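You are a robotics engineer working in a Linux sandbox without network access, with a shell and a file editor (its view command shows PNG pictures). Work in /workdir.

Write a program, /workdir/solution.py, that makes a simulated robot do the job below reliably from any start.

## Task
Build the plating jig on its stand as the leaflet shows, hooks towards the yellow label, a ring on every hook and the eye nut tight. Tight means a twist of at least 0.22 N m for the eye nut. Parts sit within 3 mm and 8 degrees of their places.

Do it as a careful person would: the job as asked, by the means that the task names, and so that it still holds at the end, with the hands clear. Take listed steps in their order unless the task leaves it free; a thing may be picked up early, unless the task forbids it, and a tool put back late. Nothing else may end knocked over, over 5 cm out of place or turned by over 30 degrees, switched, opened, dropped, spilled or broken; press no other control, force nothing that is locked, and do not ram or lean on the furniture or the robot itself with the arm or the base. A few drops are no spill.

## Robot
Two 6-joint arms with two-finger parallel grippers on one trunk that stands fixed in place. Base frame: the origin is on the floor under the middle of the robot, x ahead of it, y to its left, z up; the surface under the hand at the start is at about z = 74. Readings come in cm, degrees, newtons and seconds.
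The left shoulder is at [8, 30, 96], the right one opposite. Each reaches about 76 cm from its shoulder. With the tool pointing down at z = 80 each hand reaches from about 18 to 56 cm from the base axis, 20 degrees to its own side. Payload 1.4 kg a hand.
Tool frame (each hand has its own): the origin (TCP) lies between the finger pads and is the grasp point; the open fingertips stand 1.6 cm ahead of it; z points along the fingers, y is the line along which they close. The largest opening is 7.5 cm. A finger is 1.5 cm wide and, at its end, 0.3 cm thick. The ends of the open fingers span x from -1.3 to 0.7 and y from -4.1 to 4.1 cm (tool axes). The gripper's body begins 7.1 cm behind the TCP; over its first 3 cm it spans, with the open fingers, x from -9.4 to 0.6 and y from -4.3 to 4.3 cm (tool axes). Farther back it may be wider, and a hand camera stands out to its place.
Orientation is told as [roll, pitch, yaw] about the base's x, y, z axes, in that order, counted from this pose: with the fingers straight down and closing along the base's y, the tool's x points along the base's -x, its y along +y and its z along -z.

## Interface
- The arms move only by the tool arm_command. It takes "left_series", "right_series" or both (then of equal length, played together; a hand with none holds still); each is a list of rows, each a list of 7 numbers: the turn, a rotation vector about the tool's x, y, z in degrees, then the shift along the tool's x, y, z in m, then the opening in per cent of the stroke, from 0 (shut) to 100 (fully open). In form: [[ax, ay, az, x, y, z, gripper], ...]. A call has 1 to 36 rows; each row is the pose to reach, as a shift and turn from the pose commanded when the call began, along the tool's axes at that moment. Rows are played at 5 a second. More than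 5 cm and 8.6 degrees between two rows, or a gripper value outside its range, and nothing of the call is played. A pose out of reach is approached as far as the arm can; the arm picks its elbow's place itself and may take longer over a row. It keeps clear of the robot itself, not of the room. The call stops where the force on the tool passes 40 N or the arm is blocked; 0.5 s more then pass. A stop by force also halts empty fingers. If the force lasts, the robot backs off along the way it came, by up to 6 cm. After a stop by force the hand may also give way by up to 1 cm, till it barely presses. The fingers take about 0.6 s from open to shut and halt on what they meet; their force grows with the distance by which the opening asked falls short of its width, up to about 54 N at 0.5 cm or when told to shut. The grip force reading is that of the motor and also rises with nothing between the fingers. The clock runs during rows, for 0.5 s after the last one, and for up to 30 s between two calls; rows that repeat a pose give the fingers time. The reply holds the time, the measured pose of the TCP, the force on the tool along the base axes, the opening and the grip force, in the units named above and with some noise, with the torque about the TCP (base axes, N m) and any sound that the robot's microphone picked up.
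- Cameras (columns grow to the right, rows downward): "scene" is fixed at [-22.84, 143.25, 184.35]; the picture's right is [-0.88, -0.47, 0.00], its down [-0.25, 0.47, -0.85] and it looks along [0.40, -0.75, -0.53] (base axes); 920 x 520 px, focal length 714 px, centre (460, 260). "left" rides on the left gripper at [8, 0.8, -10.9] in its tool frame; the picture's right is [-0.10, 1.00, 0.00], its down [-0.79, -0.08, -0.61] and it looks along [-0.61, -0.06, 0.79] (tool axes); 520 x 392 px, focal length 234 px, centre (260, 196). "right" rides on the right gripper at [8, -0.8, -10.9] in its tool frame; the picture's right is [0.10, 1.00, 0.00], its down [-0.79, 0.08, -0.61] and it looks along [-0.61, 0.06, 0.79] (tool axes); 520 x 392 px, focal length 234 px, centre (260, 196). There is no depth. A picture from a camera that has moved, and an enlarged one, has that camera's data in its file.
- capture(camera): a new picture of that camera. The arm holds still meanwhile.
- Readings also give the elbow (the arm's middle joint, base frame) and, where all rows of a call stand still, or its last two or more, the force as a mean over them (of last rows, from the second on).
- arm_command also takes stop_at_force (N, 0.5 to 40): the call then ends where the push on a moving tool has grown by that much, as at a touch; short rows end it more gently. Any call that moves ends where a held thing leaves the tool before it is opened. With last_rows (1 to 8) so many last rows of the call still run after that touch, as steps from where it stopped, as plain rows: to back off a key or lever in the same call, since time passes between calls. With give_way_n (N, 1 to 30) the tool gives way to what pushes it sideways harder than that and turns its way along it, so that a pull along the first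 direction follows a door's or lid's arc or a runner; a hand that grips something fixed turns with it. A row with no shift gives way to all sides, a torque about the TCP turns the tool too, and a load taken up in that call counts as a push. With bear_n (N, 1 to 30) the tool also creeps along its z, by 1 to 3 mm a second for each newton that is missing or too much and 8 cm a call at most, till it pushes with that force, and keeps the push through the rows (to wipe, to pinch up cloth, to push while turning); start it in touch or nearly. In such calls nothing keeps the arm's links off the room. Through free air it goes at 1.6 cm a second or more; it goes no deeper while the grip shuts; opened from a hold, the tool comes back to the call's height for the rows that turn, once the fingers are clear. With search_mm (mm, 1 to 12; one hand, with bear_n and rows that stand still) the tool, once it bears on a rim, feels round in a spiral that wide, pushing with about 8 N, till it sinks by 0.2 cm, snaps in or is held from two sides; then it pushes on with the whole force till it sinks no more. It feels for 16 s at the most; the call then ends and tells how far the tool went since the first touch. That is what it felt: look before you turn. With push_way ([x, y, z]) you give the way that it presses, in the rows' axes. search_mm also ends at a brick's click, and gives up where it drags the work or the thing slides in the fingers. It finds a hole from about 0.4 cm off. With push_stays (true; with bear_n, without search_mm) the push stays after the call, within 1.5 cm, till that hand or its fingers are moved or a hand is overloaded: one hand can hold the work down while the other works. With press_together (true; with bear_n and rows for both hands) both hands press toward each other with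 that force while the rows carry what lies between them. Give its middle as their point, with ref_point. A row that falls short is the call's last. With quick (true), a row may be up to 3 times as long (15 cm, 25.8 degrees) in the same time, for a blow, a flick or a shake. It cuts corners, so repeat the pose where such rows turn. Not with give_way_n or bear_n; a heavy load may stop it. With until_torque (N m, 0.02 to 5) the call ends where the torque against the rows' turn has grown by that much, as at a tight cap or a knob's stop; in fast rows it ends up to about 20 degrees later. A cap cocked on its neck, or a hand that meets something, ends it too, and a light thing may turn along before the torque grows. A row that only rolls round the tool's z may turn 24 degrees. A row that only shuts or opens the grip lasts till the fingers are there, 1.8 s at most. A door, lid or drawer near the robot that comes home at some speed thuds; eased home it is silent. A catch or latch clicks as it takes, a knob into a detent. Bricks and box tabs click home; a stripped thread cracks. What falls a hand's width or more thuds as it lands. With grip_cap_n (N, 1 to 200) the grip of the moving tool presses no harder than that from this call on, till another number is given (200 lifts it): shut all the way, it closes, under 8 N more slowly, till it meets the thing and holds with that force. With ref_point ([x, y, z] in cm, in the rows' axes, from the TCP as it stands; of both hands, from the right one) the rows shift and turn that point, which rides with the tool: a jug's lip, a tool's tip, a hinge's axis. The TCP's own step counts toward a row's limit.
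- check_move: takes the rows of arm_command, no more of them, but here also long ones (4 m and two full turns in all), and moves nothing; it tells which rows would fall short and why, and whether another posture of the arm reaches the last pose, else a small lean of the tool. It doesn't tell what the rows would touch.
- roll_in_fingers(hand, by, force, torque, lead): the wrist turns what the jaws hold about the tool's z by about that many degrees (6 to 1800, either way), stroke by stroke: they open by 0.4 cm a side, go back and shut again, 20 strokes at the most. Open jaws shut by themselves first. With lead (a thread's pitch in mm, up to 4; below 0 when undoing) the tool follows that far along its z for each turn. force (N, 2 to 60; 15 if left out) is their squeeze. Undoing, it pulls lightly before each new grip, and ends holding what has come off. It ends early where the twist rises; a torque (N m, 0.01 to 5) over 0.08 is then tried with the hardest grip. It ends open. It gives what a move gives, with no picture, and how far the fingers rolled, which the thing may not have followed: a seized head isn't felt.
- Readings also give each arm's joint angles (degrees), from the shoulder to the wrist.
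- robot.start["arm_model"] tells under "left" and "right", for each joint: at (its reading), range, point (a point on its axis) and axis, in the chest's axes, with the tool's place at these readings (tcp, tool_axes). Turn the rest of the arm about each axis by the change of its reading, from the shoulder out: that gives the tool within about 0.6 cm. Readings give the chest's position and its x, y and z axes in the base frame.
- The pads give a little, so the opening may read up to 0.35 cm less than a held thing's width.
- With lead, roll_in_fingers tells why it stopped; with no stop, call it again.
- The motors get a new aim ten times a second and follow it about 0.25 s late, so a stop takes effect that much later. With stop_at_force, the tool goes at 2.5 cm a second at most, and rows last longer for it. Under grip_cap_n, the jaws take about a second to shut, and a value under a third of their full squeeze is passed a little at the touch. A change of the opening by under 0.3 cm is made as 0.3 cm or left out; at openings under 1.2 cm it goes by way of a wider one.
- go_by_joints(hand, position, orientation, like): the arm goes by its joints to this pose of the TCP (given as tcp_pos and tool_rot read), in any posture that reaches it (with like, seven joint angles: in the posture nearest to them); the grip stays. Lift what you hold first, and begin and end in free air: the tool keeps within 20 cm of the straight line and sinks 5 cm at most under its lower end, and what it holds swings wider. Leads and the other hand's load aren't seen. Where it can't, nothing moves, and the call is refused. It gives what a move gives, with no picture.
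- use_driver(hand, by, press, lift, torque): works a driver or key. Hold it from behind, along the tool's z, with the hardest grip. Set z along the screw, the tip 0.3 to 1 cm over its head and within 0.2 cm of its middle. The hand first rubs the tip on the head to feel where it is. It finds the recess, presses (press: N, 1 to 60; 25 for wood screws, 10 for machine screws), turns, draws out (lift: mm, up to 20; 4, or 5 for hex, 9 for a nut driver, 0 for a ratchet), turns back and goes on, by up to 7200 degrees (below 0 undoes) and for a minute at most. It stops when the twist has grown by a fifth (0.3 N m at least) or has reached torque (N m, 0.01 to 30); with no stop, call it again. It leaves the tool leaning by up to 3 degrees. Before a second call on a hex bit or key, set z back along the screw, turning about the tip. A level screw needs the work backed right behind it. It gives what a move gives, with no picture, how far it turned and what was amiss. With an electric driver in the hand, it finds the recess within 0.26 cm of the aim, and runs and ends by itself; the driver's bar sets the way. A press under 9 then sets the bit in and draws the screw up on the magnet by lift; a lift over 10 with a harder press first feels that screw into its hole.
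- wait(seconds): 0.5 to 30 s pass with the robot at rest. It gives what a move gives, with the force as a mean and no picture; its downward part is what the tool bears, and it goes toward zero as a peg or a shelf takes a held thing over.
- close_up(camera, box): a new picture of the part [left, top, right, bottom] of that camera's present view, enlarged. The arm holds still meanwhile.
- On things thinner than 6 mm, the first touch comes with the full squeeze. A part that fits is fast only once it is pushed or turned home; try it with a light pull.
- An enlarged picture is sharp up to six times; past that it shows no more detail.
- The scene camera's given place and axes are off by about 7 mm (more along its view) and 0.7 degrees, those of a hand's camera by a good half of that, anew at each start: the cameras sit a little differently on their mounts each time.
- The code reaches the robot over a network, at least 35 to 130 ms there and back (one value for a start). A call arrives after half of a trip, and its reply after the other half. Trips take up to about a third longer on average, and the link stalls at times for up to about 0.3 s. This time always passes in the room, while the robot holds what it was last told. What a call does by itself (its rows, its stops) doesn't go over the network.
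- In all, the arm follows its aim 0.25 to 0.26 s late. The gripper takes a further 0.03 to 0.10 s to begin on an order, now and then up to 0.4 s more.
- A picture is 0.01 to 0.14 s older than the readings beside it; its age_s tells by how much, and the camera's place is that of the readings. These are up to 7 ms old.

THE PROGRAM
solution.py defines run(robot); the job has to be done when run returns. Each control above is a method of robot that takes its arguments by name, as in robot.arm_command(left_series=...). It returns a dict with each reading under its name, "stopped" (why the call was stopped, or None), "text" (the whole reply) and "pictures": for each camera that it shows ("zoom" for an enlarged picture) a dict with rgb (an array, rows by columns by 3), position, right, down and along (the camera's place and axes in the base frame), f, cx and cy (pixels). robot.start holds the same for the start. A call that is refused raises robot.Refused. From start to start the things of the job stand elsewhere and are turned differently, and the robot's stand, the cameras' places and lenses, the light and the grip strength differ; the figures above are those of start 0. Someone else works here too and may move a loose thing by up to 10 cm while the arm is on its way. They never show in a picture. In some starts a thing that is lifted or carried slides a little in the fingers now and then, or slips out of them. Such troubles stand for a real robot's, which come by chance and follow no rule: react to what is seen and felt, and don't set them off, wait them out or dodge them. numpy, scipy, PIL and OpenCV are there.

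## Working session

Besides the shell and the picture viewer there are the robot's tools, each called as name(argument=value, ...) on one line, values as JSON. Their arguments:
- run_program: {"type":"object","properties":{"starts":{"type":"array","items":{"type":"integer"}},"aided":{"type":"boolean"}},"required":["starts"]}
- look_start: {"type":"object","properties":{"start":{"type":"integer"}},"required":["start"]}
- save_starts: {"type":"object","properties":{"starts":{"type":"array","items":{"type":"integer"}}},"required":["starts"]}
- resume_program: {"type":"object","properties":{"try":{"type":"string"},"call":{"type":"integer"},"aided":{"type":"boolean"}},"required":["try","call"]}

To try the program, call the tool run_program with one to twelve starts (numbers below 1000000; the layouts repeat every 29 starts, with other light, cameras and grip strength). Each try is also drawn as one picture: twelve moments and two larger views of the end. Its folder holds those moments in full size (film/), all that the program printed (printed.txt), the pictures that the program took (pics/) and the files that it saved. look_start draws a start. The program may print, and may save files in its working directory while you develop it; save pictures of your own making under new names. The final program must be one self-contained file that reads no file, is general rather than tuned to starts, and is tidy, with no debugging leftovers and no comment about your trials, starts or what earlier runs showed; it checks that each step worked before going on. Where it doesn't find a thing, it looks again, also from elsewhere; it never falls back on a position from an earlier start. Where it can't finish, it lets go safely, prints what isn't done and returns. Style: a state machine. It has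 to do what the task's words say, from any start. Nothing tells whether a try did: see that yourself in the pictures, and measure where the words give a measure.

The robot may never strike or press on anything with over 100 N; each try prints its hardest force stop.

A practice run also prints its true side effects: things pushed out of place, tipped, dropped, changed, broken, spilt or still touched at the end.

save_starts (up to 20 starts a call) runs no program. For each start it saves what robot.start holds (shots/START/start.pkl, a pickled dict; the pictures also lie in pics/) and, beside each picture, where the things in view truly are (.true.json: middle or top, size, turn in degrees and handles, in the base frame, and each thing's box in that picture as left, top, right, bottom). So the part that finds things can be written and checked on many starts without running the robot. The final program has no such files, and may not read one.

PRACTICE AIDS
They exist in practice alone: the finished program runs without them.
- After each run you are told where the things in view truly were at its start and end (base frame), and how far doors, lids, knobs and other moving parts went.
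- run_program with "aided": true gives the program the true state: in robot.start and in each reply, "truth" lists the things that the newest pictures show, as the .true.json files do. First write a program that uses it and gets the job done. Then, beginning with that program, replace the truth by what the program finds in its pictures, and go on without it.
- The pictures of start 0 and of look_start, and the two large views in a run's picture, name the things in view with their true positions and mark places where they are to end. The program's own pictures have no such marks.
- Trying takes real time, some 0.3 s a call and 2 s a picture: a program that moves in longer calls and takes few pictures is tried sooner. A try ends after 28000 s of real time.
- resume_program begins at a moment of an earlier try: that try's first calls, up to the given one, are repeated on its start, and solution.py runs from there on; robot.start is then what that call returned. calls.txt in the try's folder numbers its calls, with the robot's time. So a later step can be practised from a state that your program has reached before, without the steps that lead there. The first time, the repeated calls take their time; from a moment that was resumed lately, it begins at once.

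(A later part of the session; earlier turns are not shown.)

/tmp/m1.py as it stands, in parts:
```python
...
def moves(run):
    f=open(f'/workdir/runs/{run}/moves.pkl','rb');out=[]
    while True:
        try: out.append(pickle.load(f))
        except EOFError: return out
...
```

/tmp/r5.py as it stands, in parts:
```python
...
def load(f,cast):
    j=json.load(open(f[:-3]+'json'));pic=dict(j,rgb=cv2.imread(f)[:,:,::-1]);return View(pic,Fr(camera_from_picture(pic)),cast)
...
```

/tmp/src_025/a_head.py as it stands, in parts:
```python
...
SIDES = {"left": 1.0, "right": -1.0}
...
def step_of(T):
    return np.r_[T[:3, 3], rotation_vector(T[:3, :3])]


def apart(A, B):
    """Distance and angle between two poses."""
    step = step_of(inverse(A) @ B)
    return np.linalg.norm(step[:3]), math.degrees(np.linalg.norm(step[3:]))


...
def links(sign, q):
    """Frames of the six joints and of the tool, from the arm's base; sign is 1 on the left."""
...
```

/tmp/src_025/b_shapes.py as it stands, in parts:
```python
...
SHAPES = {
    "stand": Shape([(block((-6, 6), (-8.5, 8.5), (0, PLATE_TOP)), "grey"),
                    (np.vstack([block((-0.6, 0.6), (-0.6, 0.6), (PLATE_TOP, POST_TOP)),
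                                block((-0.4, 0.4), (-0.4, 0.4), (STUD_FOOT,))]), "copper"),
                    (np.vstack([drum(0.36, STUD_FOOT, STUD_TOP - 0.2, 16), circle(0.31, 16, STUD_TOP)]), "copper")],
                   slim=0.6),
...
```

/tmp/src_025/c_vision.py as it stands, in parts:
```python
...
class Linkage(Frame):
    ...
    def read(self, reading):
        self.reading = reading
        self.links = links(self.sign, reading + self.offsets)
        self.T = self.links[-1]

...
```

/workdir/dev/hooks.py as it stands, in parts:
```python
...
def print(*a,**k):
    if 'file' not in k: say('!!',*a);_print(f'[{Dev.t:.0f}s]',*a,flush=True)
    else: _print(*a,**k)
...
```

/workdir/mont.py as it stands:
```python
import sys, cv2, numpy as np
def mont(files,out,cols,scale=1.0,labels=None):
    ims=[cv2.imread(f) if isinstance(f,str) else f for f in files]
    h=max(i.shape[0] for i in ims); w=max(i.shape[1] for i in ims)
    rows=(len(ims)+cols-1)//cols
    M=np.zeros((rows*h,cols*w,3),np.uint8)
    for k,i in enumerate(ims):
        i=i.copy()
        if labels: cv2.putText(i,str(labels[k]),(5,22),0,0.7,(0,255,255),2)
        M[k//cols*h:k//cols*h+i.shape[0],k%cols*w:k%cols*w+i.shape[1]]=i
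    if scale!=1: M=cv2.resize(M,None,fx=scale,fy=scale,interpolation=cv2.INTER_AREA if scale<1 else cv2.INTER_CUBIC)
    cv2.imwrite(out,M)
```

```bash
cd /workdir; grep -n "STOPPED\|>>" runs/027_start155/log.txt | cut -c1-300; tail -90 runs/027_start155/log.txt | cut -c1-200
```

```text
1034:[1031s c583] STOPPED stopped in row 23 (right hand): the force on the tool passed its limit at 126 N (the readings are from after the stop); the commanded pose is now the measured one
1036:[1034s c584] STOPPED stopped in row 3 (right hand): the force on the tool passed its limit at 149 N (the readings are from after the stop); the commanded pose is now the measured one
[1277s c704]   mv r 17 at [ 59.98 -10.86  80.24] miss [ 0.08 -0.06 -0.26] 0.3 F [-8.7, 0.2, -0.9] w 0.67 55.4
[1277s c704] == set_down cpu 153
[1277s c705]   p306 r f558 nut ok q0.90 n89 s0 [ 0.01 -0.09  0.04  0.02 -0.14  0.05]
[1279s c706]   mv r 7 at [ 59.79 -10.75  77.61] miss [-0.09 -0.04  0.08] 0.9 F [0.6, -0.8, 1.8] w 0.67 55.2
[1279s c706] == release cpu 153
[1280s c707]   grip (2.0, 3) 1.97 0.0
[1283s c708]   mv r 8 at [ 59.95 -13.63  80.78] miss [0.19 0.06 0.46] 0.6 F [0.9, -0.1, -2.3] w 1.97 0.1
[1283s c708] == check cpu 153
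[1283s c709]   p307 r f686 nut ok q0.91 n122 s3 [-0.17 -0.12  0.4   0.17 -0.27  2.44]
[1283s c709] == choose cpu 153
[1283s c709]   plan right nut [ 59.58 -11.    74.01] z [ 0.02  0.81 -0.59] cost 0.00 w 0.7 to [ 58.18 -14.74  74.01]
[1283s c709] == reach cpu 156
[1288s c710]   mv r 4 at [ 59.35 -14.47  79.78] miss [-0.18 -0.07 -0.38] 0.7 F [-1.3, 0.1, 1.3] w 2.67 0.0
[1288s c711]   p308 r f727 nut ok q0.89 n153 s1 [-0.15 -0.16 -0.09  0.03  0.11  0.32]
[1288s c711] == grasp cpu 156
[1290s c712]   mv r 5 at [ 59.45 -12.53  78.59] miss [-0.   -0.04  0.02] 0.4 F [-0.1, -1.8, 1.4] w 2.67 0.1
[1290s c713]   p309 r f626 nut ok q0.88 n150 s1 [ 0.02 -0.11 -0.    0.05 -0.15 -0.08]
[1292s c714]   mv r 5 at [ 59.47 -11.38  77.66] miss [-0.   -0.05 -0.01] 0.1 F [0.2, -0.4, 1.3] w 2.67 0.1
[1294s c715]   grip (0, 4) 0.67 54.8
[1294s c715] == pull cpu 156
[1296s c716]   mv r 7 at [ 58.16 -14.97  77.82] miss [-0.02  0.01  0.15] 0.1 F [7.0, 0.3, -3.1] w 0.67 55.7
[1296s c716] == release cpu 156
[1297s c717]   grip (2.0, 3) 1.97 0.0
[1300s c718]   mv r 8 at [ 58.36 -18.21  80.74] miss [ 0.28 -0.01  0.57] 0.8 F [-0.2, 0.2, -2.6] w 1.97 0.1
[1300s c718] == check cpu 156
[1300s c719]   p310 r f715 nut ok q0.86 n147 s1 [-0.16  0.22  0.2   0.1  -0.21  1.82]
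[1300s c719] == choose cpu 157
[1300s c719] == rethink cpu 159
[1300s c719] == choose cpu 159
[1300s c719] == rethink cpu 162
[1300s c719] == choose cpu 162
[1300s c719] == rethink cpu 165
[1300s c719] == choose cpu 165
[1300s c719] == give_up cpu 165
[1300s c719] == choose cpu 165
[1300s c719] == inspect cpu 165
[1311s c720]   mv r 14 at [40.49 -7.87 97.18] miss [0.1  0.05 0.08] 0.1 F [3.1, 1.6, 1.4] w 1.97 0.1
[1311s c721]   p311 r f1125 bar ok q0.77 n131 s1 [ 0.08 -0.12  0.19  0.03 -0.28  1.17]
[1311s c721]   p311 r f1125 large ring ok q0.92 n142 s0 [ 0.08  0.05 -0.12  0.37 -0.21  1.03]
[1311s c722]   p312 r f1090 bar ok q0.91 n91 s1 [-0.01  0.01 -0.13 -0.12  0.15  0.25]
[1311s c722]   p312 r f1090 triangle ring NO q0.53 n118 s4 [ 0.23  0.03 -0.12 -5.21 -0.72  8.32]
[1314s c723]   mv r 6 at [ 43.42  -8.2  103.32] miss [0.06 0.06 0.16] 0.1 F [-3.5, -1.5, -3.1] w 1.97 0.1
[1314s c724]   p313 r f1065 bar ok q0.81 n145 s1 [-0.04 -0.05 -0.03  0.03 -0.17 -0.25]
[1314s c724]   p313 r f1065 triangle ring ok q0.74 n146 s5 [ 0.1  -0.03 -0.07 -6.9   2.71  7.77]
[1317s c725]   mv r 5 at [ 42.62  -5.85 106.39] miss [ 0.02  0.14 -0.03] 0.2 F [3.9, 1.6, 3.5] w 1.97 0.0
[1317s c726]   p314 r f1090 bar ok q0.88 n195 s1 [ 0.22  0.09 -0.04 -0.   -0.14  0.12]
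[1317s c726]   p314 r f1090 small ring ok q0.94 n123 s1 [ 0.01 -0.05  0.12 -0.05 -0.1  -3.16]
[1320s c727]   mv l 7 at [43.22 11.33 92.91] miss [-0.05 -0.01 -0.08] 0.1 F [4.1, -1.3, 1.1] w 4.05 0.1
[1320s c728]   p315 l f1041 bar ok q0.82 n246 s1 [-0.01  0.12  0.01  0.45 -0.1   0.41]
[1320s c728]   p315 l f1041 large ring ok q0.86 n171 s0 [ 0.01  0.01  0.    0.32 -1.78 -0.44]
[1320s c729]   p316 l f972 bar ok q0.93 n158 s0 [ 0.03 -0.01 -0.03 -0.03  0.32 -0.29]
[1320s c729]   p316 l f972 triangle ring ok q0.78 n162 s1 [ 0.3  -0.12 -0.11 -0.83 -0.72  3.74]
[1324s c730]   mv r 16 at [ 18.73 -37.02 103.36] miss [ 0.04  0.07 -0.04] 0.1 F [1.1, 0.4, 2.0] w 1.97 0.1
[1326s c731]   mv l 6 at [ 46.49  11.03 103.12] miss [ 0.15 -0.11  0.19] 0.5 F [0.4, -0.2, -0.9] w 4.05 0.0
[1326s c732]   p317 l f914 bar ok q0.89 n253 s1 [-0.02 -0.06  0.05 -0.1   0.4   0.04]
[1326s c732]   p317 l f914 small ring ok q0.91 n142 s1 [-0.18 -0.01  0.06 -0.03 -0.82  0.58]
[1329s c733]   mv l 7 at [44.77 18.73 91.69] miss [-0.08 -0.03 -0.02] 0.2 F [0.6, -1.1, 1.5] w 4.05 0.1
[1329s c734]   p318 l f985 bar ok q0.87 n232 s1 [ 0.08  0.09 -0.26  0.12 -0.05  0.14]
[1329s c734]   p318 l f985 large ring ok q0.94 n171 s0 [-0.1  -0.03  0.   -0.06 -1.5   0.06]
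[1329s c735]   p319 l f889 bar ok q0.88 n135 s0 [ 0.04  0.01  0.   -0.12 -0.    0.07]
[1329s c735]   p319 l f889 triangle ring ok q0.74 n140 s2 [ 0.25  0.03 -0.02  1.58 -2.06  2.35]
[1332s c736]   mv l 6 at [ 47.    18.78 103.13] miss [0.02 0.07 0.16] 0.6 F [1.1, -1.1, -2.3] w 4.05 0.2
[1332s c737]   p320 l f907 bar ok q0.89 n259 s0 [ 0.05 -0.06  0.05 -0.07 -0.02 -0.22]
[1332s c737]   p320 l f907 small ring ok q0.96 n138 s1 [-0.14  0.01  0.05 -0.03 -2.94  0.71]
[1334s c738]   mv l 7 at [44.01 26.77 91.91] miss [-0.39  0.12 -0.22] 0.6 F [-0.1, -1.7, 0.7] w 4.05 0.0
[1334s c739]   p321 l f1029 bar ok q0.87 n173 s1 [-0.09  0.16 -0.15 -0.21  0.17 -0.4 ]
[1334s c739]   p321 l f1029 large ring ok q0.88 n173 s1 [ 0.07  0.09 -0.04  0.26 -0.57  4.57]
[1336s c740]   mv l 4 at [47.34 26.01 96.01] miss [0.26 0.01 0.28] 0.3 F [-0.9, 0.0, -2.1] w 4.05 0.1
[1336s c741]   p322 l f832 bar ok q0.91 n181 s2 [ 0.25 -0.06  0.14 -0.06 -0.36  0.02]
[1336s c741]   p322 l f832 triangle ring ok q0.70 n176 s1 [-0.    0.06  0.14  0.36 -1.73  0.33]
[1338s c742]   mv l 5 at [ 47.1   25.85 103.39] miss [0.11 0.05 0.14] 0.4 F [0.3, 0.5, -2.5] w 4.05 0.0
[1338s c743]   p323 l f935 bar ok q0.95 n178 s1 [-0.06  0.01 -0.11 -0.01  0.14 -0.71]
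[1338s c743]   p323 l f935 small ring ok q0.92 n153 s1 [-0.18  0.1   0.09  0.24  1.43 -2.52]
[1338s c743] == choose cpu 169
[1338s c743] == finish cpu 169
[1342s c744]   mv l 12 at [ 19.04  37.35 103.96] miss [ 0.02 -0.13  0.11] 0.5 F [0.4, -0.5, 1.9] w 4.05 0.0
[1342s c744] !! Not done: 1 x nut
[1342s c744] stand [54.55 13.34 74.03 -0.09  0.44 -1.23] 
[1342s c744] tube [54.59 13.36 78.72  0.02  0.09 -1.36] 
[1342s c744] tube [54.64 13.36 86.26  0.12  0.71 -1.68] 
[1342s c744] tube [54.7  13.36 93.84  0.22  0.08 -1.55] 
[1342s c744] washer [54.75 13.39 98.71 -0.12 -0.23 -1.32] 
[1342s c744] rack [ 47.59 -16.62  74.02  -0.12  -0.16  -0.34] 
[1342s c744] nut [ 57.98 -14.53  74.02   0.02  -0.01   0.42] 
[1342s c744] bar [54.7  13.34 89.28 -0.09  0.68 -0.3 ] 
[1342s c744] bar [54.73 13.36 96.97 -0.02  0.58 -2.13] 
[1342s c744] leaflet [73.13 -9.05 73.65 -0.1   0.41 -0.45] 
[1342s c744] bar [54.67 13.42 81.7  -0.21  0.29 -0.61] 
[1342s c744] left [ 0.37  1.3   0.17  1.14  1.   -0.93] [ 6.74 30.02 95.83  0.01 -1.51 -0.16] lag [-0.24  0.19 -0.    0.02 -0.21 -0.22  1.08  0.98  1.01  1.09  1.01  1.12] cast [ 0.01  0.02 -0.04]
[1342s c744] right [-0.05  0.99 -0.61  4.06  0.4  -0.64] [  7.26 -30.17  95.44   0.25  -1.11  -0.02] lag [-0.22  0.01 -0.04  0.02 -0.11 -0.21  0.93  0.97  0.95  1.09  1.28  0.97] cast [ 0.01 -0.01  0.
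```

```bash
cd /workdir; sed -n 1005,1050p runs/027_start155/log.txt | cut -c1-200; echo; grep -n "plan \|== offer\|== pull" runs/027_start155/log.txt | tail -22 | cut -c1-200; cat /tmp/mv.py; ls runs/027_start155 | head -30
```

```text
[999s c571]   p253 r f531 small ring ok q0.78 n23 s3 [-0.08  0.1   0.04  0.58 -0.35  1.75]
[999s c571] == seat cpu 125
[1003s c572]   mv r 10 at [51.32 -0.92 96.79] miss [0.07 0.01 0.17] 0.2 F [5.1, 0.9, 0.2] w 0.34 55.1
[1003s c572] == release cpu 125
[1004s c573]   grip (1.7000000000000002, 3) 1.74 0.0
[1006s c574]   mv r 8 at [51.17 -4.68 98.5 ] miss [ 0.11 -0.01  0.3 ] 0.5 F [0.8, 0.7, -1.7] w 1.74 0.0
[1006s c574] == check_ring cpu 125
[1006s c575]   p254 l f825 bar ok q0.81 n160 s0 [-0.02  0.02  0.    0.01 -0.04  0.19]
[1006s c575]   p254 l f825 small ring ok q0.94 n152 s1 [ 0.1   0.04  0.05 -0.1  -0.68 -2.67]
[1006s c576]   p255 r f769 bar ok q0.65 n158 s2 [-0.1  -0.3   0.23  0.07 -0.01  0.02]
[1006s c576]   p255 r f769 small ring ok q0.72 n71 s0 [-0.03  0.03  0.02 -0.21  0.49 -0.02]
[1006s c576] == choose cpu 126
[1006s c576]   plan right small ring [ 53.3  -24.09  76.69] z [ 0.25 -0.1  -0.96] cost 0.40 w 0.4 to [51.6   9.77 96.09]
[1006s c576] == reach cpu 128
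[1013s c577]   mv r 15 at [ 51.71 -23.94  82.79] miss [-0.3  -0.02 -0.21] 0.6 F [-0.1, -0.4, 1.3] w 2.44 0.0
[1013s c578]   p256 r f750 rack ok q0.96 n422 s1 [ 0.13 -0.13 -0.   -0.02 -0.13 -0.15]
[1013s c578]   p256 r f750 small ring ok q0.79 n67 s6 [ -0.22   0.02  -0.05  -0.83 -14.05   0.39]
[1013s c578] !! reach: the small ring is not as it was seen
[1013s c578] == recover cpu 128
[1013s c578] == choose cpu 128
[1013s c578]   plan right small ring [ 53.09 -24.11  76.69] z [-0.    0.08 -1.  ] cost 0.40 w 0.4 to [51.6   9.77 96.1 ]
[1013s c578] == reach cpu 130
[1022s c579]   mv r 31 at [ 52.73 -23.99  83.05] miss [ 0.05 -0.04  0.02] 0.1 F [-5.0, 0.9, 0.7] w 2.44 0.2
[1022s c580]   p257 r f757 rack ok q0.95 n398 s0 [-0.08  0.02  0.05 -0.01  0.05 -0.04]
[1022s c580]   p257 r f757 small ring ok q0.98 n52 s13 [ 0.06 -0.03  0.14  0.56  7.67  0.03]
[1022s c580] == grasp cpu 130
[1025s c581]   mv r 8 at [ 53.21 -23.86  80.59] miss [-0.03  0.03 -0.07] 0.3 F [-6.1, 0.5, 0.4] w 2.44 0.1
[1025s c582]   p258 r f674 rack ok q0.91 n358 s1 [-0.09  0.07  0.11  0.02  0.05 -0.09]
[1025s c582]   p258 r f674 small ring ok q0.84 n80 s5 [ 0.34  0.01 -0.01 -0.93 11.39 -0.87]
[1031s c583] STOPPED stopped in row 23 (right hand): the force on the tool passed its limit at 126 N (the readings are from after the stop); the commanded pose is now the measured one
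[1031s c583]   mv r 23 at [ 55.84 -23.55  79.33] miss [2.1  0.12 0.18] 16.1 F [-17.3, -0.6, -0.2] w 2.81 5.9
[1034s c584] STOPPED stopped in row 3 (right hand): the force on the tool passed its limit at 149 N (the readings are from after the stop); the commanded pose is now the measured one
[1034s c584]   mv r 9 at [ 52.43 -22.7   75.95] miss [-1.23  0.99 -3.14] 50.4 F [-35.0, -5.7, 17.1] w 3.09 20.4
[1037s c585]   mv r 9 at [ 58.36 -23.49  78.86] miss [ 4.72  0.2  -0.22] 11.5 F [-7.6, 0.2, -1.0] w 2.44 0.1
[1037s c585] !! grasp: the fingers did not get round the small ring
[1037s c585] == recover cpu 131
[1038s c586]   grip (2.4, 3) 2.44 0.0
[1046s c588]   mv r 28 at [ 52.68 -24.    83.05] miss [-0.07 -0.02  0.06] 0.3 F [5.2, 0.3, -0.5] w 2.44 0.0
[1046s c588] == choose cpu 131
[1046s c588]   plan right small ring [ 53.2  -24.13  76.7 ] z [ 0.16 -0.12 -0.98] cost 0.40 w 0.4 to [51.6   9.77 96.09]
[1046s c588] == reach cpu 132
[1054s c589]   mv r 31 at [ 52.45 -23.98  83.01] miss [-0.03  0.04 -0.05] 0.3 F [5.9, 1.0, -0.8] w 2.44 0.0
[1054s c590]   p259 r f757 rack ok q0.92 n429 s2 [ 0.16 -0.18  0.26 -0.   -0.22 -0.11]
[1054s c590]   p259 r f757 small ring ok q0.91 n101 s18 [ 0.34 -0.13  0.22 -0.08  7.07 -0.03]
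[1054s c590] == grasp cpu 133
[1057s c591]   mv r 8 at [ 53.84 -24.44  80.77] miss [ 0.08 -0.04  0.03] 0.3 F [-5.9, -1.9, -0.1] w 2.44 0.0

434:[422s c249]   plan left tube [42.36  1.35 77.  ] z [ 0.83  0.18 -0.53] cost 0.00 w 2.8 to [54.32 13.8  86.25]
475:[473s c275]   plan left bar [48.62 48.34 73.99] z [ 0. -0. -1.] cost 0.00 w 2.8 to [49.83 47.63 74.  ]
498:[506s c289]   plan left bar [49.86 47.42 74.  ] z [ 0.71  0.17 -0.68] cost 0.20 w 2.8 to [54.3  13.9  89.28]
535:[544s c311]   plan right triangle ring [ 53.43 -16.22  76.69] z [ 0.01  0.64 -0.77] cost 0.33 w 0.41 to [51.57  1.92 87.83]
578:[588s c335]   plan right triangle ring [ 40.81 -16.16  76.66] z [ 0.66 -0.41 -0.63] cost 0.90 w 0.41 to [51.81 25.8  87.9 ]
624:[638s c362]   plan right triangle ring [ 49.21 -16.24  76.68] z [ 0.01  0.64 -0.77] cost 0.33 w 0.41 to [51.58  9.86 87.82]
667:[676s c385]   plan left triangle ring [ 45.02 -16.23  76.67] z [-0.   -0.64 -0.77] cost 0.33 w 0.41 to [51.8 17.8 87.9]
734:[742s c420]   plan right triangle ring [51.93  1.67 87.81] z [ 0.5   0.61 -0.62] cost 0.30 w 0.41 to [51.84  1.75 87.77]
808:[798s c458]   plan right triangle ring [51.77  1.84 87.95] z [ 0.18  0.89 -0.43] cost 0.36 w 0.41 to [51.59  1.79 87.87]
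878:[859s c494]   plan left tube [64.4  29.41 77.01] z [ 0.63 -0.56 -0.53] cost 0.00 w 2.8 to [54.34 13.61 93.81]
916:[896s c518]   plan left bar [60.21 48.48 73.99] z [ 0.5   0.06 -0.87] cost 0.20 w 2.8 to [48.35 53.48 74.  ]
940:[928s c533]   plan left bar [48.29 53.21 74.  ] z [-0.27  0.64 -0.72] cost 0.20 w 2.8 to [54.3  13.78 96.83]
975:[966s c553]   plan right small ring [ 49.12 -24.06  76.68] z [ 0.    0.09 -1.  ] cost 0.33 w 0.4 to [51.3   1.87 96.04]
1017:[1006s c576]   plan right small ring [ 53.3  -24.09  76.69] z [ 0.25 -0.1  -0.96] cost 0.40 w 0.4 to [51.6   9.77 96.09]
1025:[1013s c578]   plan right small ring [ 53.09 -24.11  76.69] z [-0.    0.08 -1.  ] cost 0.40 w 0.4 to [51.6   9.77 96.1 ]
1044:[1046s c588]   plan right small ring [ 53.2  -24.13  76.7 ] z [ 0.16 -0.12 -0.98] cost 0.40 w 0.4 to [51.6   9.77 96.09]
1091:[1102s c616]   plan left small ring [ 40.68 -24.01  76.66] z [ 0.24 -0.62 -0.75] cost 0.40 w 0.4 to [51.83 17.71 96.16]
1135:[1148s c640]   plan left small ring [ 44.88 -24.04  76.67] z [ 0.13 -0.71 -0.69] cost 0.66 w 0.4 to [52.12 25.75 96.08]
1202:[1222s c675]   plan left washer [ 32.69 -21.65  74.25] z [ 0.22 -0.63 -0.74] cost 0.42 w 2.8 to [54.24 13.67 98.69]
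1236:[1256s c695]   plan right nut [66.58 -5.55 73.99] z [ 0.66  0.33 -0.67] cost 0.00 w 0.7 to [ 59.82 -11.    74.  ]
1259:[1283s c709]   plan right nut [ 59.58 -11.    74.01] z [ 0.02  0.81 -0.59] cost 0.00 w 0.7 to [ 58.18 -14.74  74.01]
1268:[1294s c715] == pull cpu 156
import sys;sys.path.insert(0,'/workdir')
from mont import mont
run=sys.argv[1];ks=[int(k) for k in sys.argv[2:]]
mont([f'/workdir/runs/{run}/o{k:03d}.jpg' for k in ks],'/workdir/v/a.png',4 if len(ks)>6 else 3,0.8 if len(ks)>6 else 1,ks)
calls.txt
ck0058.pkl
ck0083.pkl
ck0098.pkl
ck0112.pkl
ck0138.pkl
ck0161.pkl
ck0166.pkl
ck0169.pkl
ck0172.pkl
ck0195.pkl
ck0219.pkl
ck0242.pkl
ck0244.pkl
ck0245.pkl
ck0247.pkl
ck0249.pkl
ck0275.pkl
ck0289.pkl
ck0311.pkl
ck0335.pkl
ck0362.pkl
ck0385.pkl
ck0409.pkl
ck0411.pkl
ck0414.pkl
ck0416.pkl
ck0450.pkl
ck0452.pkl
ck0453.pkl
```

View /workdir/runs/027_start155/film.png

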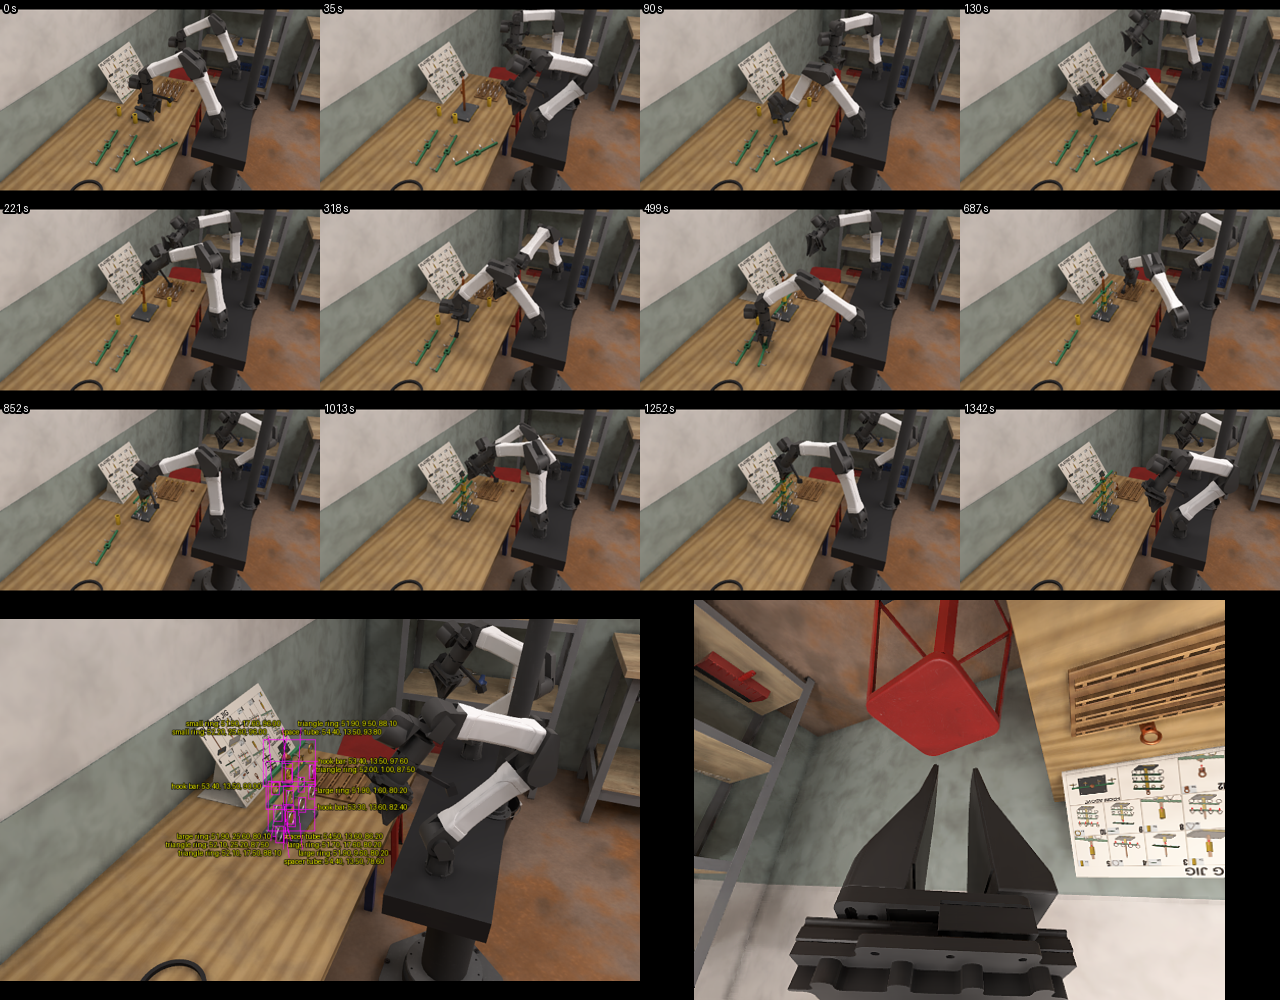

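```bash
cd /workdir; cat > /tmp/ld.py <<'E'
import sys,glob,pickle,os
src=''.join(open(f).read() for f in sorted(glob.glob('/workdir/src/*.py')))
__name__='sol'
exec(compile(src,'sol','exec'))
np.set_printoptions(precision=2,suppress=True,linewidth=200)
class Unp(pickle.Unpickler):
    def find_class(s,mod,name):
        if name=='Spy': return Dummy
        return globals()[name] if name in globals() and not mod.startswith(('numpy','scipy','builtins','collections')) else super().find_class(mod,name)
class Dummy: pass
def ck(run,n):
    b,_,_=Unp(open(f'/workdir/runs/{run}/ck{n:04d}.pkl','rb')).load()
    for t in b.bench.things: t.shape=SHAPES[t.kind]
    return b
def stream(path):
    f=open(path,'rb')
    while True:
        try: yield pickle.load(f)
        except EOFError: return
def six(T): return step_of(T)*[1,1,1,57.296,57.296,57.296]
E
cat > /tmp/a.py <<'E'
exec(open('/tmp/ld.py').read())
for m in stream('/workdir/runs/027_start155/moves.pkl'):
    if m['call'] in (579,581,583,584,585): print(m['call'],m['before'],m['reading']);print(m['goals'][::3]);
# how often do short lines have large joint travel
for run in sorted(glob.glob('/workdir/runs/027_*')+glob.glob('/workdir/runs/024_*')):
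    o=[]
    for m in stream(run+'/moves.pkl'):
        if m['state'] in ('grasp','lift','hang','seat','release','thread','slide','set_down','wind','pull','unhook','recover'):
            g=np.vstack([m['before'],m['goals']]);sign=SIDES[m['side']]
            T=links(sign,g)[-1];d,a=apart(T[0],T[-1])
            if not m['free'] or m['state']=='grasp':
                tr=np.abs(np.diff(g,axis=0)).sum(0).max()
                if tr>25+a*1.5+d*4 and len(g)!=16: o.append((m['call'],m['state'],round(tr),round(d,1),round(a),round(g[:,4].min()),round(g[:,4].max())))
    print(run[-12:],o)
E
python /tmp/a.py
```

```text
579 [ 16.06  39.24  89.21  36.9   98.63 -69.55] [-0.01 47.63 72.33 56.88 84.96 95.16]
[[ 15.87  39.33  89.01  37.14  98.47 -67.61]
 [ 14.38  40.11  87.45  39.    97.19 -52.14]
 [ 12.71  40.98  85.7   41.08  95.74 -34.77]
 [ 11.04  41.85  83.95  43.17  94.31 -17.44]
 [  9.38  42.72  82.21  45.25  92.87  -0.14]
 [  7.72  43.59  80.47  47.32  91.44  17.12]
 [  6.06  44.45  78.73  49.39  90.01  34.35]
 [  4.4   45.32  77.    51.46  88.58  51.55]
 [  2.75  46.18  75.27  53.52  87.16  68.72]
 [  1.1   47.04  73.54  55.58  85.73  85.87]
 [  0.22  47.5   72.62  56.68  84.98  95.  ]]
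581 [ 0.19 47.6  72.32 56.99 85.04 95.01] [-0.07 58.6  58.09 67.18 84.38 94.25]
[[ 0.18 48.28 71.46 57.63 85.   94.99]
 [ 0.13 53.65 64.58 62.66 84.7  94.82]
 [ 0.1  58.25 58.4  67.03 84.47 94.69]]
583 [ 0.12 58.65 57.91 67.4  84.46 94.34] [ 0.69 73.13 32.71 77.51 84.23 83.58]
[[ 0.13 58.93 57.45 67.75 84.47 94.37]
 [ 0.19 61.12 53.77 70.57 84.55 94.58]
 [ 0.25 63.58 49.64 73.71 84.63 94.82]
 [ 0.3  65.97 45.51 76.64 84.69 95.01]
 [ 0.35 68.36 41.37 79.58 84.75 95.19]
 [ 0.38 70.7  37.24 82.27 84.77 95.43]
 [ 0.41 73.03 33.1  84.89 84.79 95.69]
 [ 0.45 75.02 30.05 86.5  84.68 96.55]]
584 [ 0.49 73.1  32.76 77.45 84.31 83.76] [-0.04 88.16 13.76 87.18 76.02 47.05]
[[ 0.09 74.14 30.69 87.06 85.19 97.18]
 [-0.06 73.69 30.93 87.3  85.4  97.42]
 [ 0.36 74.97 30.25 86.62 84.81 96.74]]
585 [ 0.16 88.13 13.81 87.12 76.1  47.23] [ 0.98 75.07 29.25 75.95 85.22 97.53]
[[ 0.09 74.13 30.76 87.06 85.21 97.13]
 [-0.06 73.68 31.   87.3  85.42 97.37]
 [ 0.36 74.96 30.32 86.62 84.83 96.69]]
024_start142 []
024_start143 []
024_start144 []
024_start145 []
024_start146 []
024_start147 []
024_start148 []
024_start149 []
024_start150 []
024_start151 []
024_start152 []
024_start153 []
027_start154 []
027_start155 []
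027_start156 []
027_start157 [(294, 'seat', 48, np.float64(1.6), 11, 10, 17)]
027_start158 []
027_start159 []
027_start160 []
027_start161 []
027_start162 []
027_start163 []
027_start164 []
027_start165 []
```

```bash
cd /workdir; sed -n 583,592p runs/027_start155/calls.txt | cut -c1-400; cat > /tmp/a.py <<'E'
exec(open('/tmp/ld.py').read())
for m in stream('/workdir/runs/027_start155/moves.pkl'):
    if m['call'] in (583,584,585): print(m['call'],'aim',m['aim'],'ft',m['ft'],m['ran'])
lo=[]
for run in sorted(glob.glob('/workdir/runs/02[0-7]_*')):
    if not os.path.exists(run+'/moves.pkl'): continue
    for m in stream(run+'/moves.pkl'):
        g=m['goals']
        if g[:,2].min()<40: lo.append((g[:,2].min(),g[-1,3],run[-12:],m['call'],m.get('state'),m['ran'],np.linalg.norm(m['ft'][:3]),np.abs(m['reading']-g[-1]).max()))
lo.sort()
print(len(lo))
for x in lo[:70]: print(*[round(float(v),1) if isinstance(v,(float,np.floating)) else v for v in x])
E
python /tmp/a.py
```

```text
583 1031.0 s arm_command
584 1033.5 s arm_command
585 1037.3 s arm_command
586 1038.5 s arm_command
587 1039.3 s go_by_joints
588 1045.8 s arm_command
589 1054.4 s arm_command
590 1054.5 s close_up
591 1057.2 s arm_command
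592 1057.2 s close_up
583 aim [ 0.69 73.13 32.71 77.51 84.23 83.58] ft [-17.3, -0.6, -0.2, 0.02, -0.7, -0.18] False
584 aim [-0.04 88.16 13.76 87.18 76.02 47.05] ft [-35.0, -5.7, 17.1, -0.34, -4.12, -1.02] False
585 aim [ 1.02 76.83 29.08 85.49 83.75 95.68] ft [-7.6, 0.2, -1.0, -0.04, -0.49, -0.06] True
162
22.9 41.5 027_start154 477 seat True 0.9 1.2
24.2 56.2 027_start157 632 thread True 8.3 5.4
24.8 52.6 024_start145 609 thread True 5.0 0.3
26.4 62.8 024_start144 457 bring True 4.1 0.4
26.5 60.0 027_start164 356 release True 8.9 1.1
26.7 43.6 024_start143 471 seat True 3.1 0.7
26.8 72.7 024_start146 496 bring True 1.3 0.2
26.9 56.3 027_start157 638 thread True 7.1 0.5
26.9 41.3 024_start146 493 lift True 1.8 2.5
27.0 85.4 024_start144 454 lift True 4.0 1.0
27.0 56.3 027_start157 639 thread True 7.4 2.0
27.0 55.9 027_start157 621 thread True 5.0 0.3
27.0 57.1 027_start157 628 thread True 0.8 3.2
27.0 57.1 027_start157 627 thread True 4.8 1.2
27.0 55.9 027_start157 622 thread True 3.6 1.1
27.0 56.3 027_start157 634 thread True 1.2 1.0
27.0 62.4 024_start145 605 thread True 1.7 0.4
27.0 39.3 024_start146 491 grasp True 5.5 0.4
27.0 81.9 024_start144 452 grasp True 2.2 0.6
27.0 61.4 024_start145 615 thread True 0.9 0.4
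27.0 81.9 024_start144 451 grasp True 1.5 0.6
27.0 48.9 024_start143 468 hang True 4.4 0.9
27.0 47.7 027_start154 474 hang True 4.2 3.7
27.0 84.2 024_start144 448 grasp True 7.7 2.0
27.0 42.7 024_start146 489 grasp True 7.7 0.3
27.0 56.2 027_start157 633 thread True 3.3 1.5
27.0 57.1 027_start157 626 thread True 1.0 2.7
27.0 61.4 024_start145 616 thread True 1.4 0.6
27.0 62.4 024_start145 606 thread True 0.8 1.4
27.0 61.3 024_start145 614 thread True 1.0 0.8
27.0 55.9 027_start157 620 thread True 6.4 0.6
27.0 62.3 024_start145 604 thread True 1.4 2.0
27.2 53.2 024_start150 380 bring True 1.5 0.4
27.4 59.8 027_start164 354 seat True 3.9 0.7
27.4 49.0 024_start145 620 thread True 8.3 0.5
27.8 84.0 024_start150 377 lift True 1.6 0.4
28.0 61.5 024_start146 432 recover True 6.5 0.4
28.1 55.6 027_start157 641 release True 4.7 1.1
28.4 44.9 020_start107 109 seat True 4.5 0.7
28.4 60.0 024_start145 625 recover True 5.5 1.1
28.6 86.5 024_start146 427 grasp True 6.7 1.8
28.6 86.5 024_start146 429 grasp True 6.9 1.9
28.6 86.5 024_start146 428 grasp True 7.1 1.7
29.0 52.6 024_start145 610 thread True 6.1 0.5
29.0 52.6 024_start145 611 thread True 7.0 0.3
29.0 -30.6 024_start145 627 bring True 1.4 0.3
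29.2 81.8 024_start144 450 grasp True 1.5 0.6
29.6 56.8 027_start155 588 recover True 5.2 0.3
29.9 86.5 027_start155 583 grasp False 17.3 13.2
30.0 57.4 020_start107 106 hang True 7.7 1.7
30.1 86.5 027_start155 584 grasp False 39.4 49.6
30.2 86.5 027_start155 585 grasp True 7.7 10.6
30.3 58.7 024_start145 601 bring True 2.0 1.3
30.5 58.7 027_start165 726 thread True 9.0 1.3
30.7 62.7 027_start158 258 bring True 2.0 1.0
30.8 58.6 024_start145 599 recover True 7.0 1.7
30.8 86.5 027_start161 555 release True 7.1 1.4
31.1 78.2 024_start150 375 grasp True 7.4 0.6
31.2 -13.6 022_start132 577 reach True 2.2 1.2
31.5 16.6 027_start158 255 lift True 4.8 1.2
31.6 13.7 027_start158 253 grasp True 8.8 2.2
32.0 -1.1 024_start153 514 reach True 1.6 0.3
32.0 23.0 027_start162 593 reach True 8.8 0.5
32.0 51.8 027_start157 320 seat True 7.6 0.7
32.0 59.8 027_start165 714 bring True 1.1 1.7
32.1 65.4 027_start162 507 bring True 5.7 0.6
32.4 86.5 027_start165 564 release True 6.5 1.9
32.4 28.4 024_start146 445 bring True 6.7 0.5
32.4 65.9 027_start155 650 bring True 6.1 0.3
32.5 18.6 024_start147 538 reach True 2.6 0.3
```

```bash
cd /workdir; python /tmp/mv.py 027_start155 256 257 258; python /tmp/mv.py 027_start155 256 257 258 >/dev/null; cp v/a.png v/b.png; python /tmp/mv.py 027_start154 234 235 240 242 249 233
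```

```text
(no output)
```

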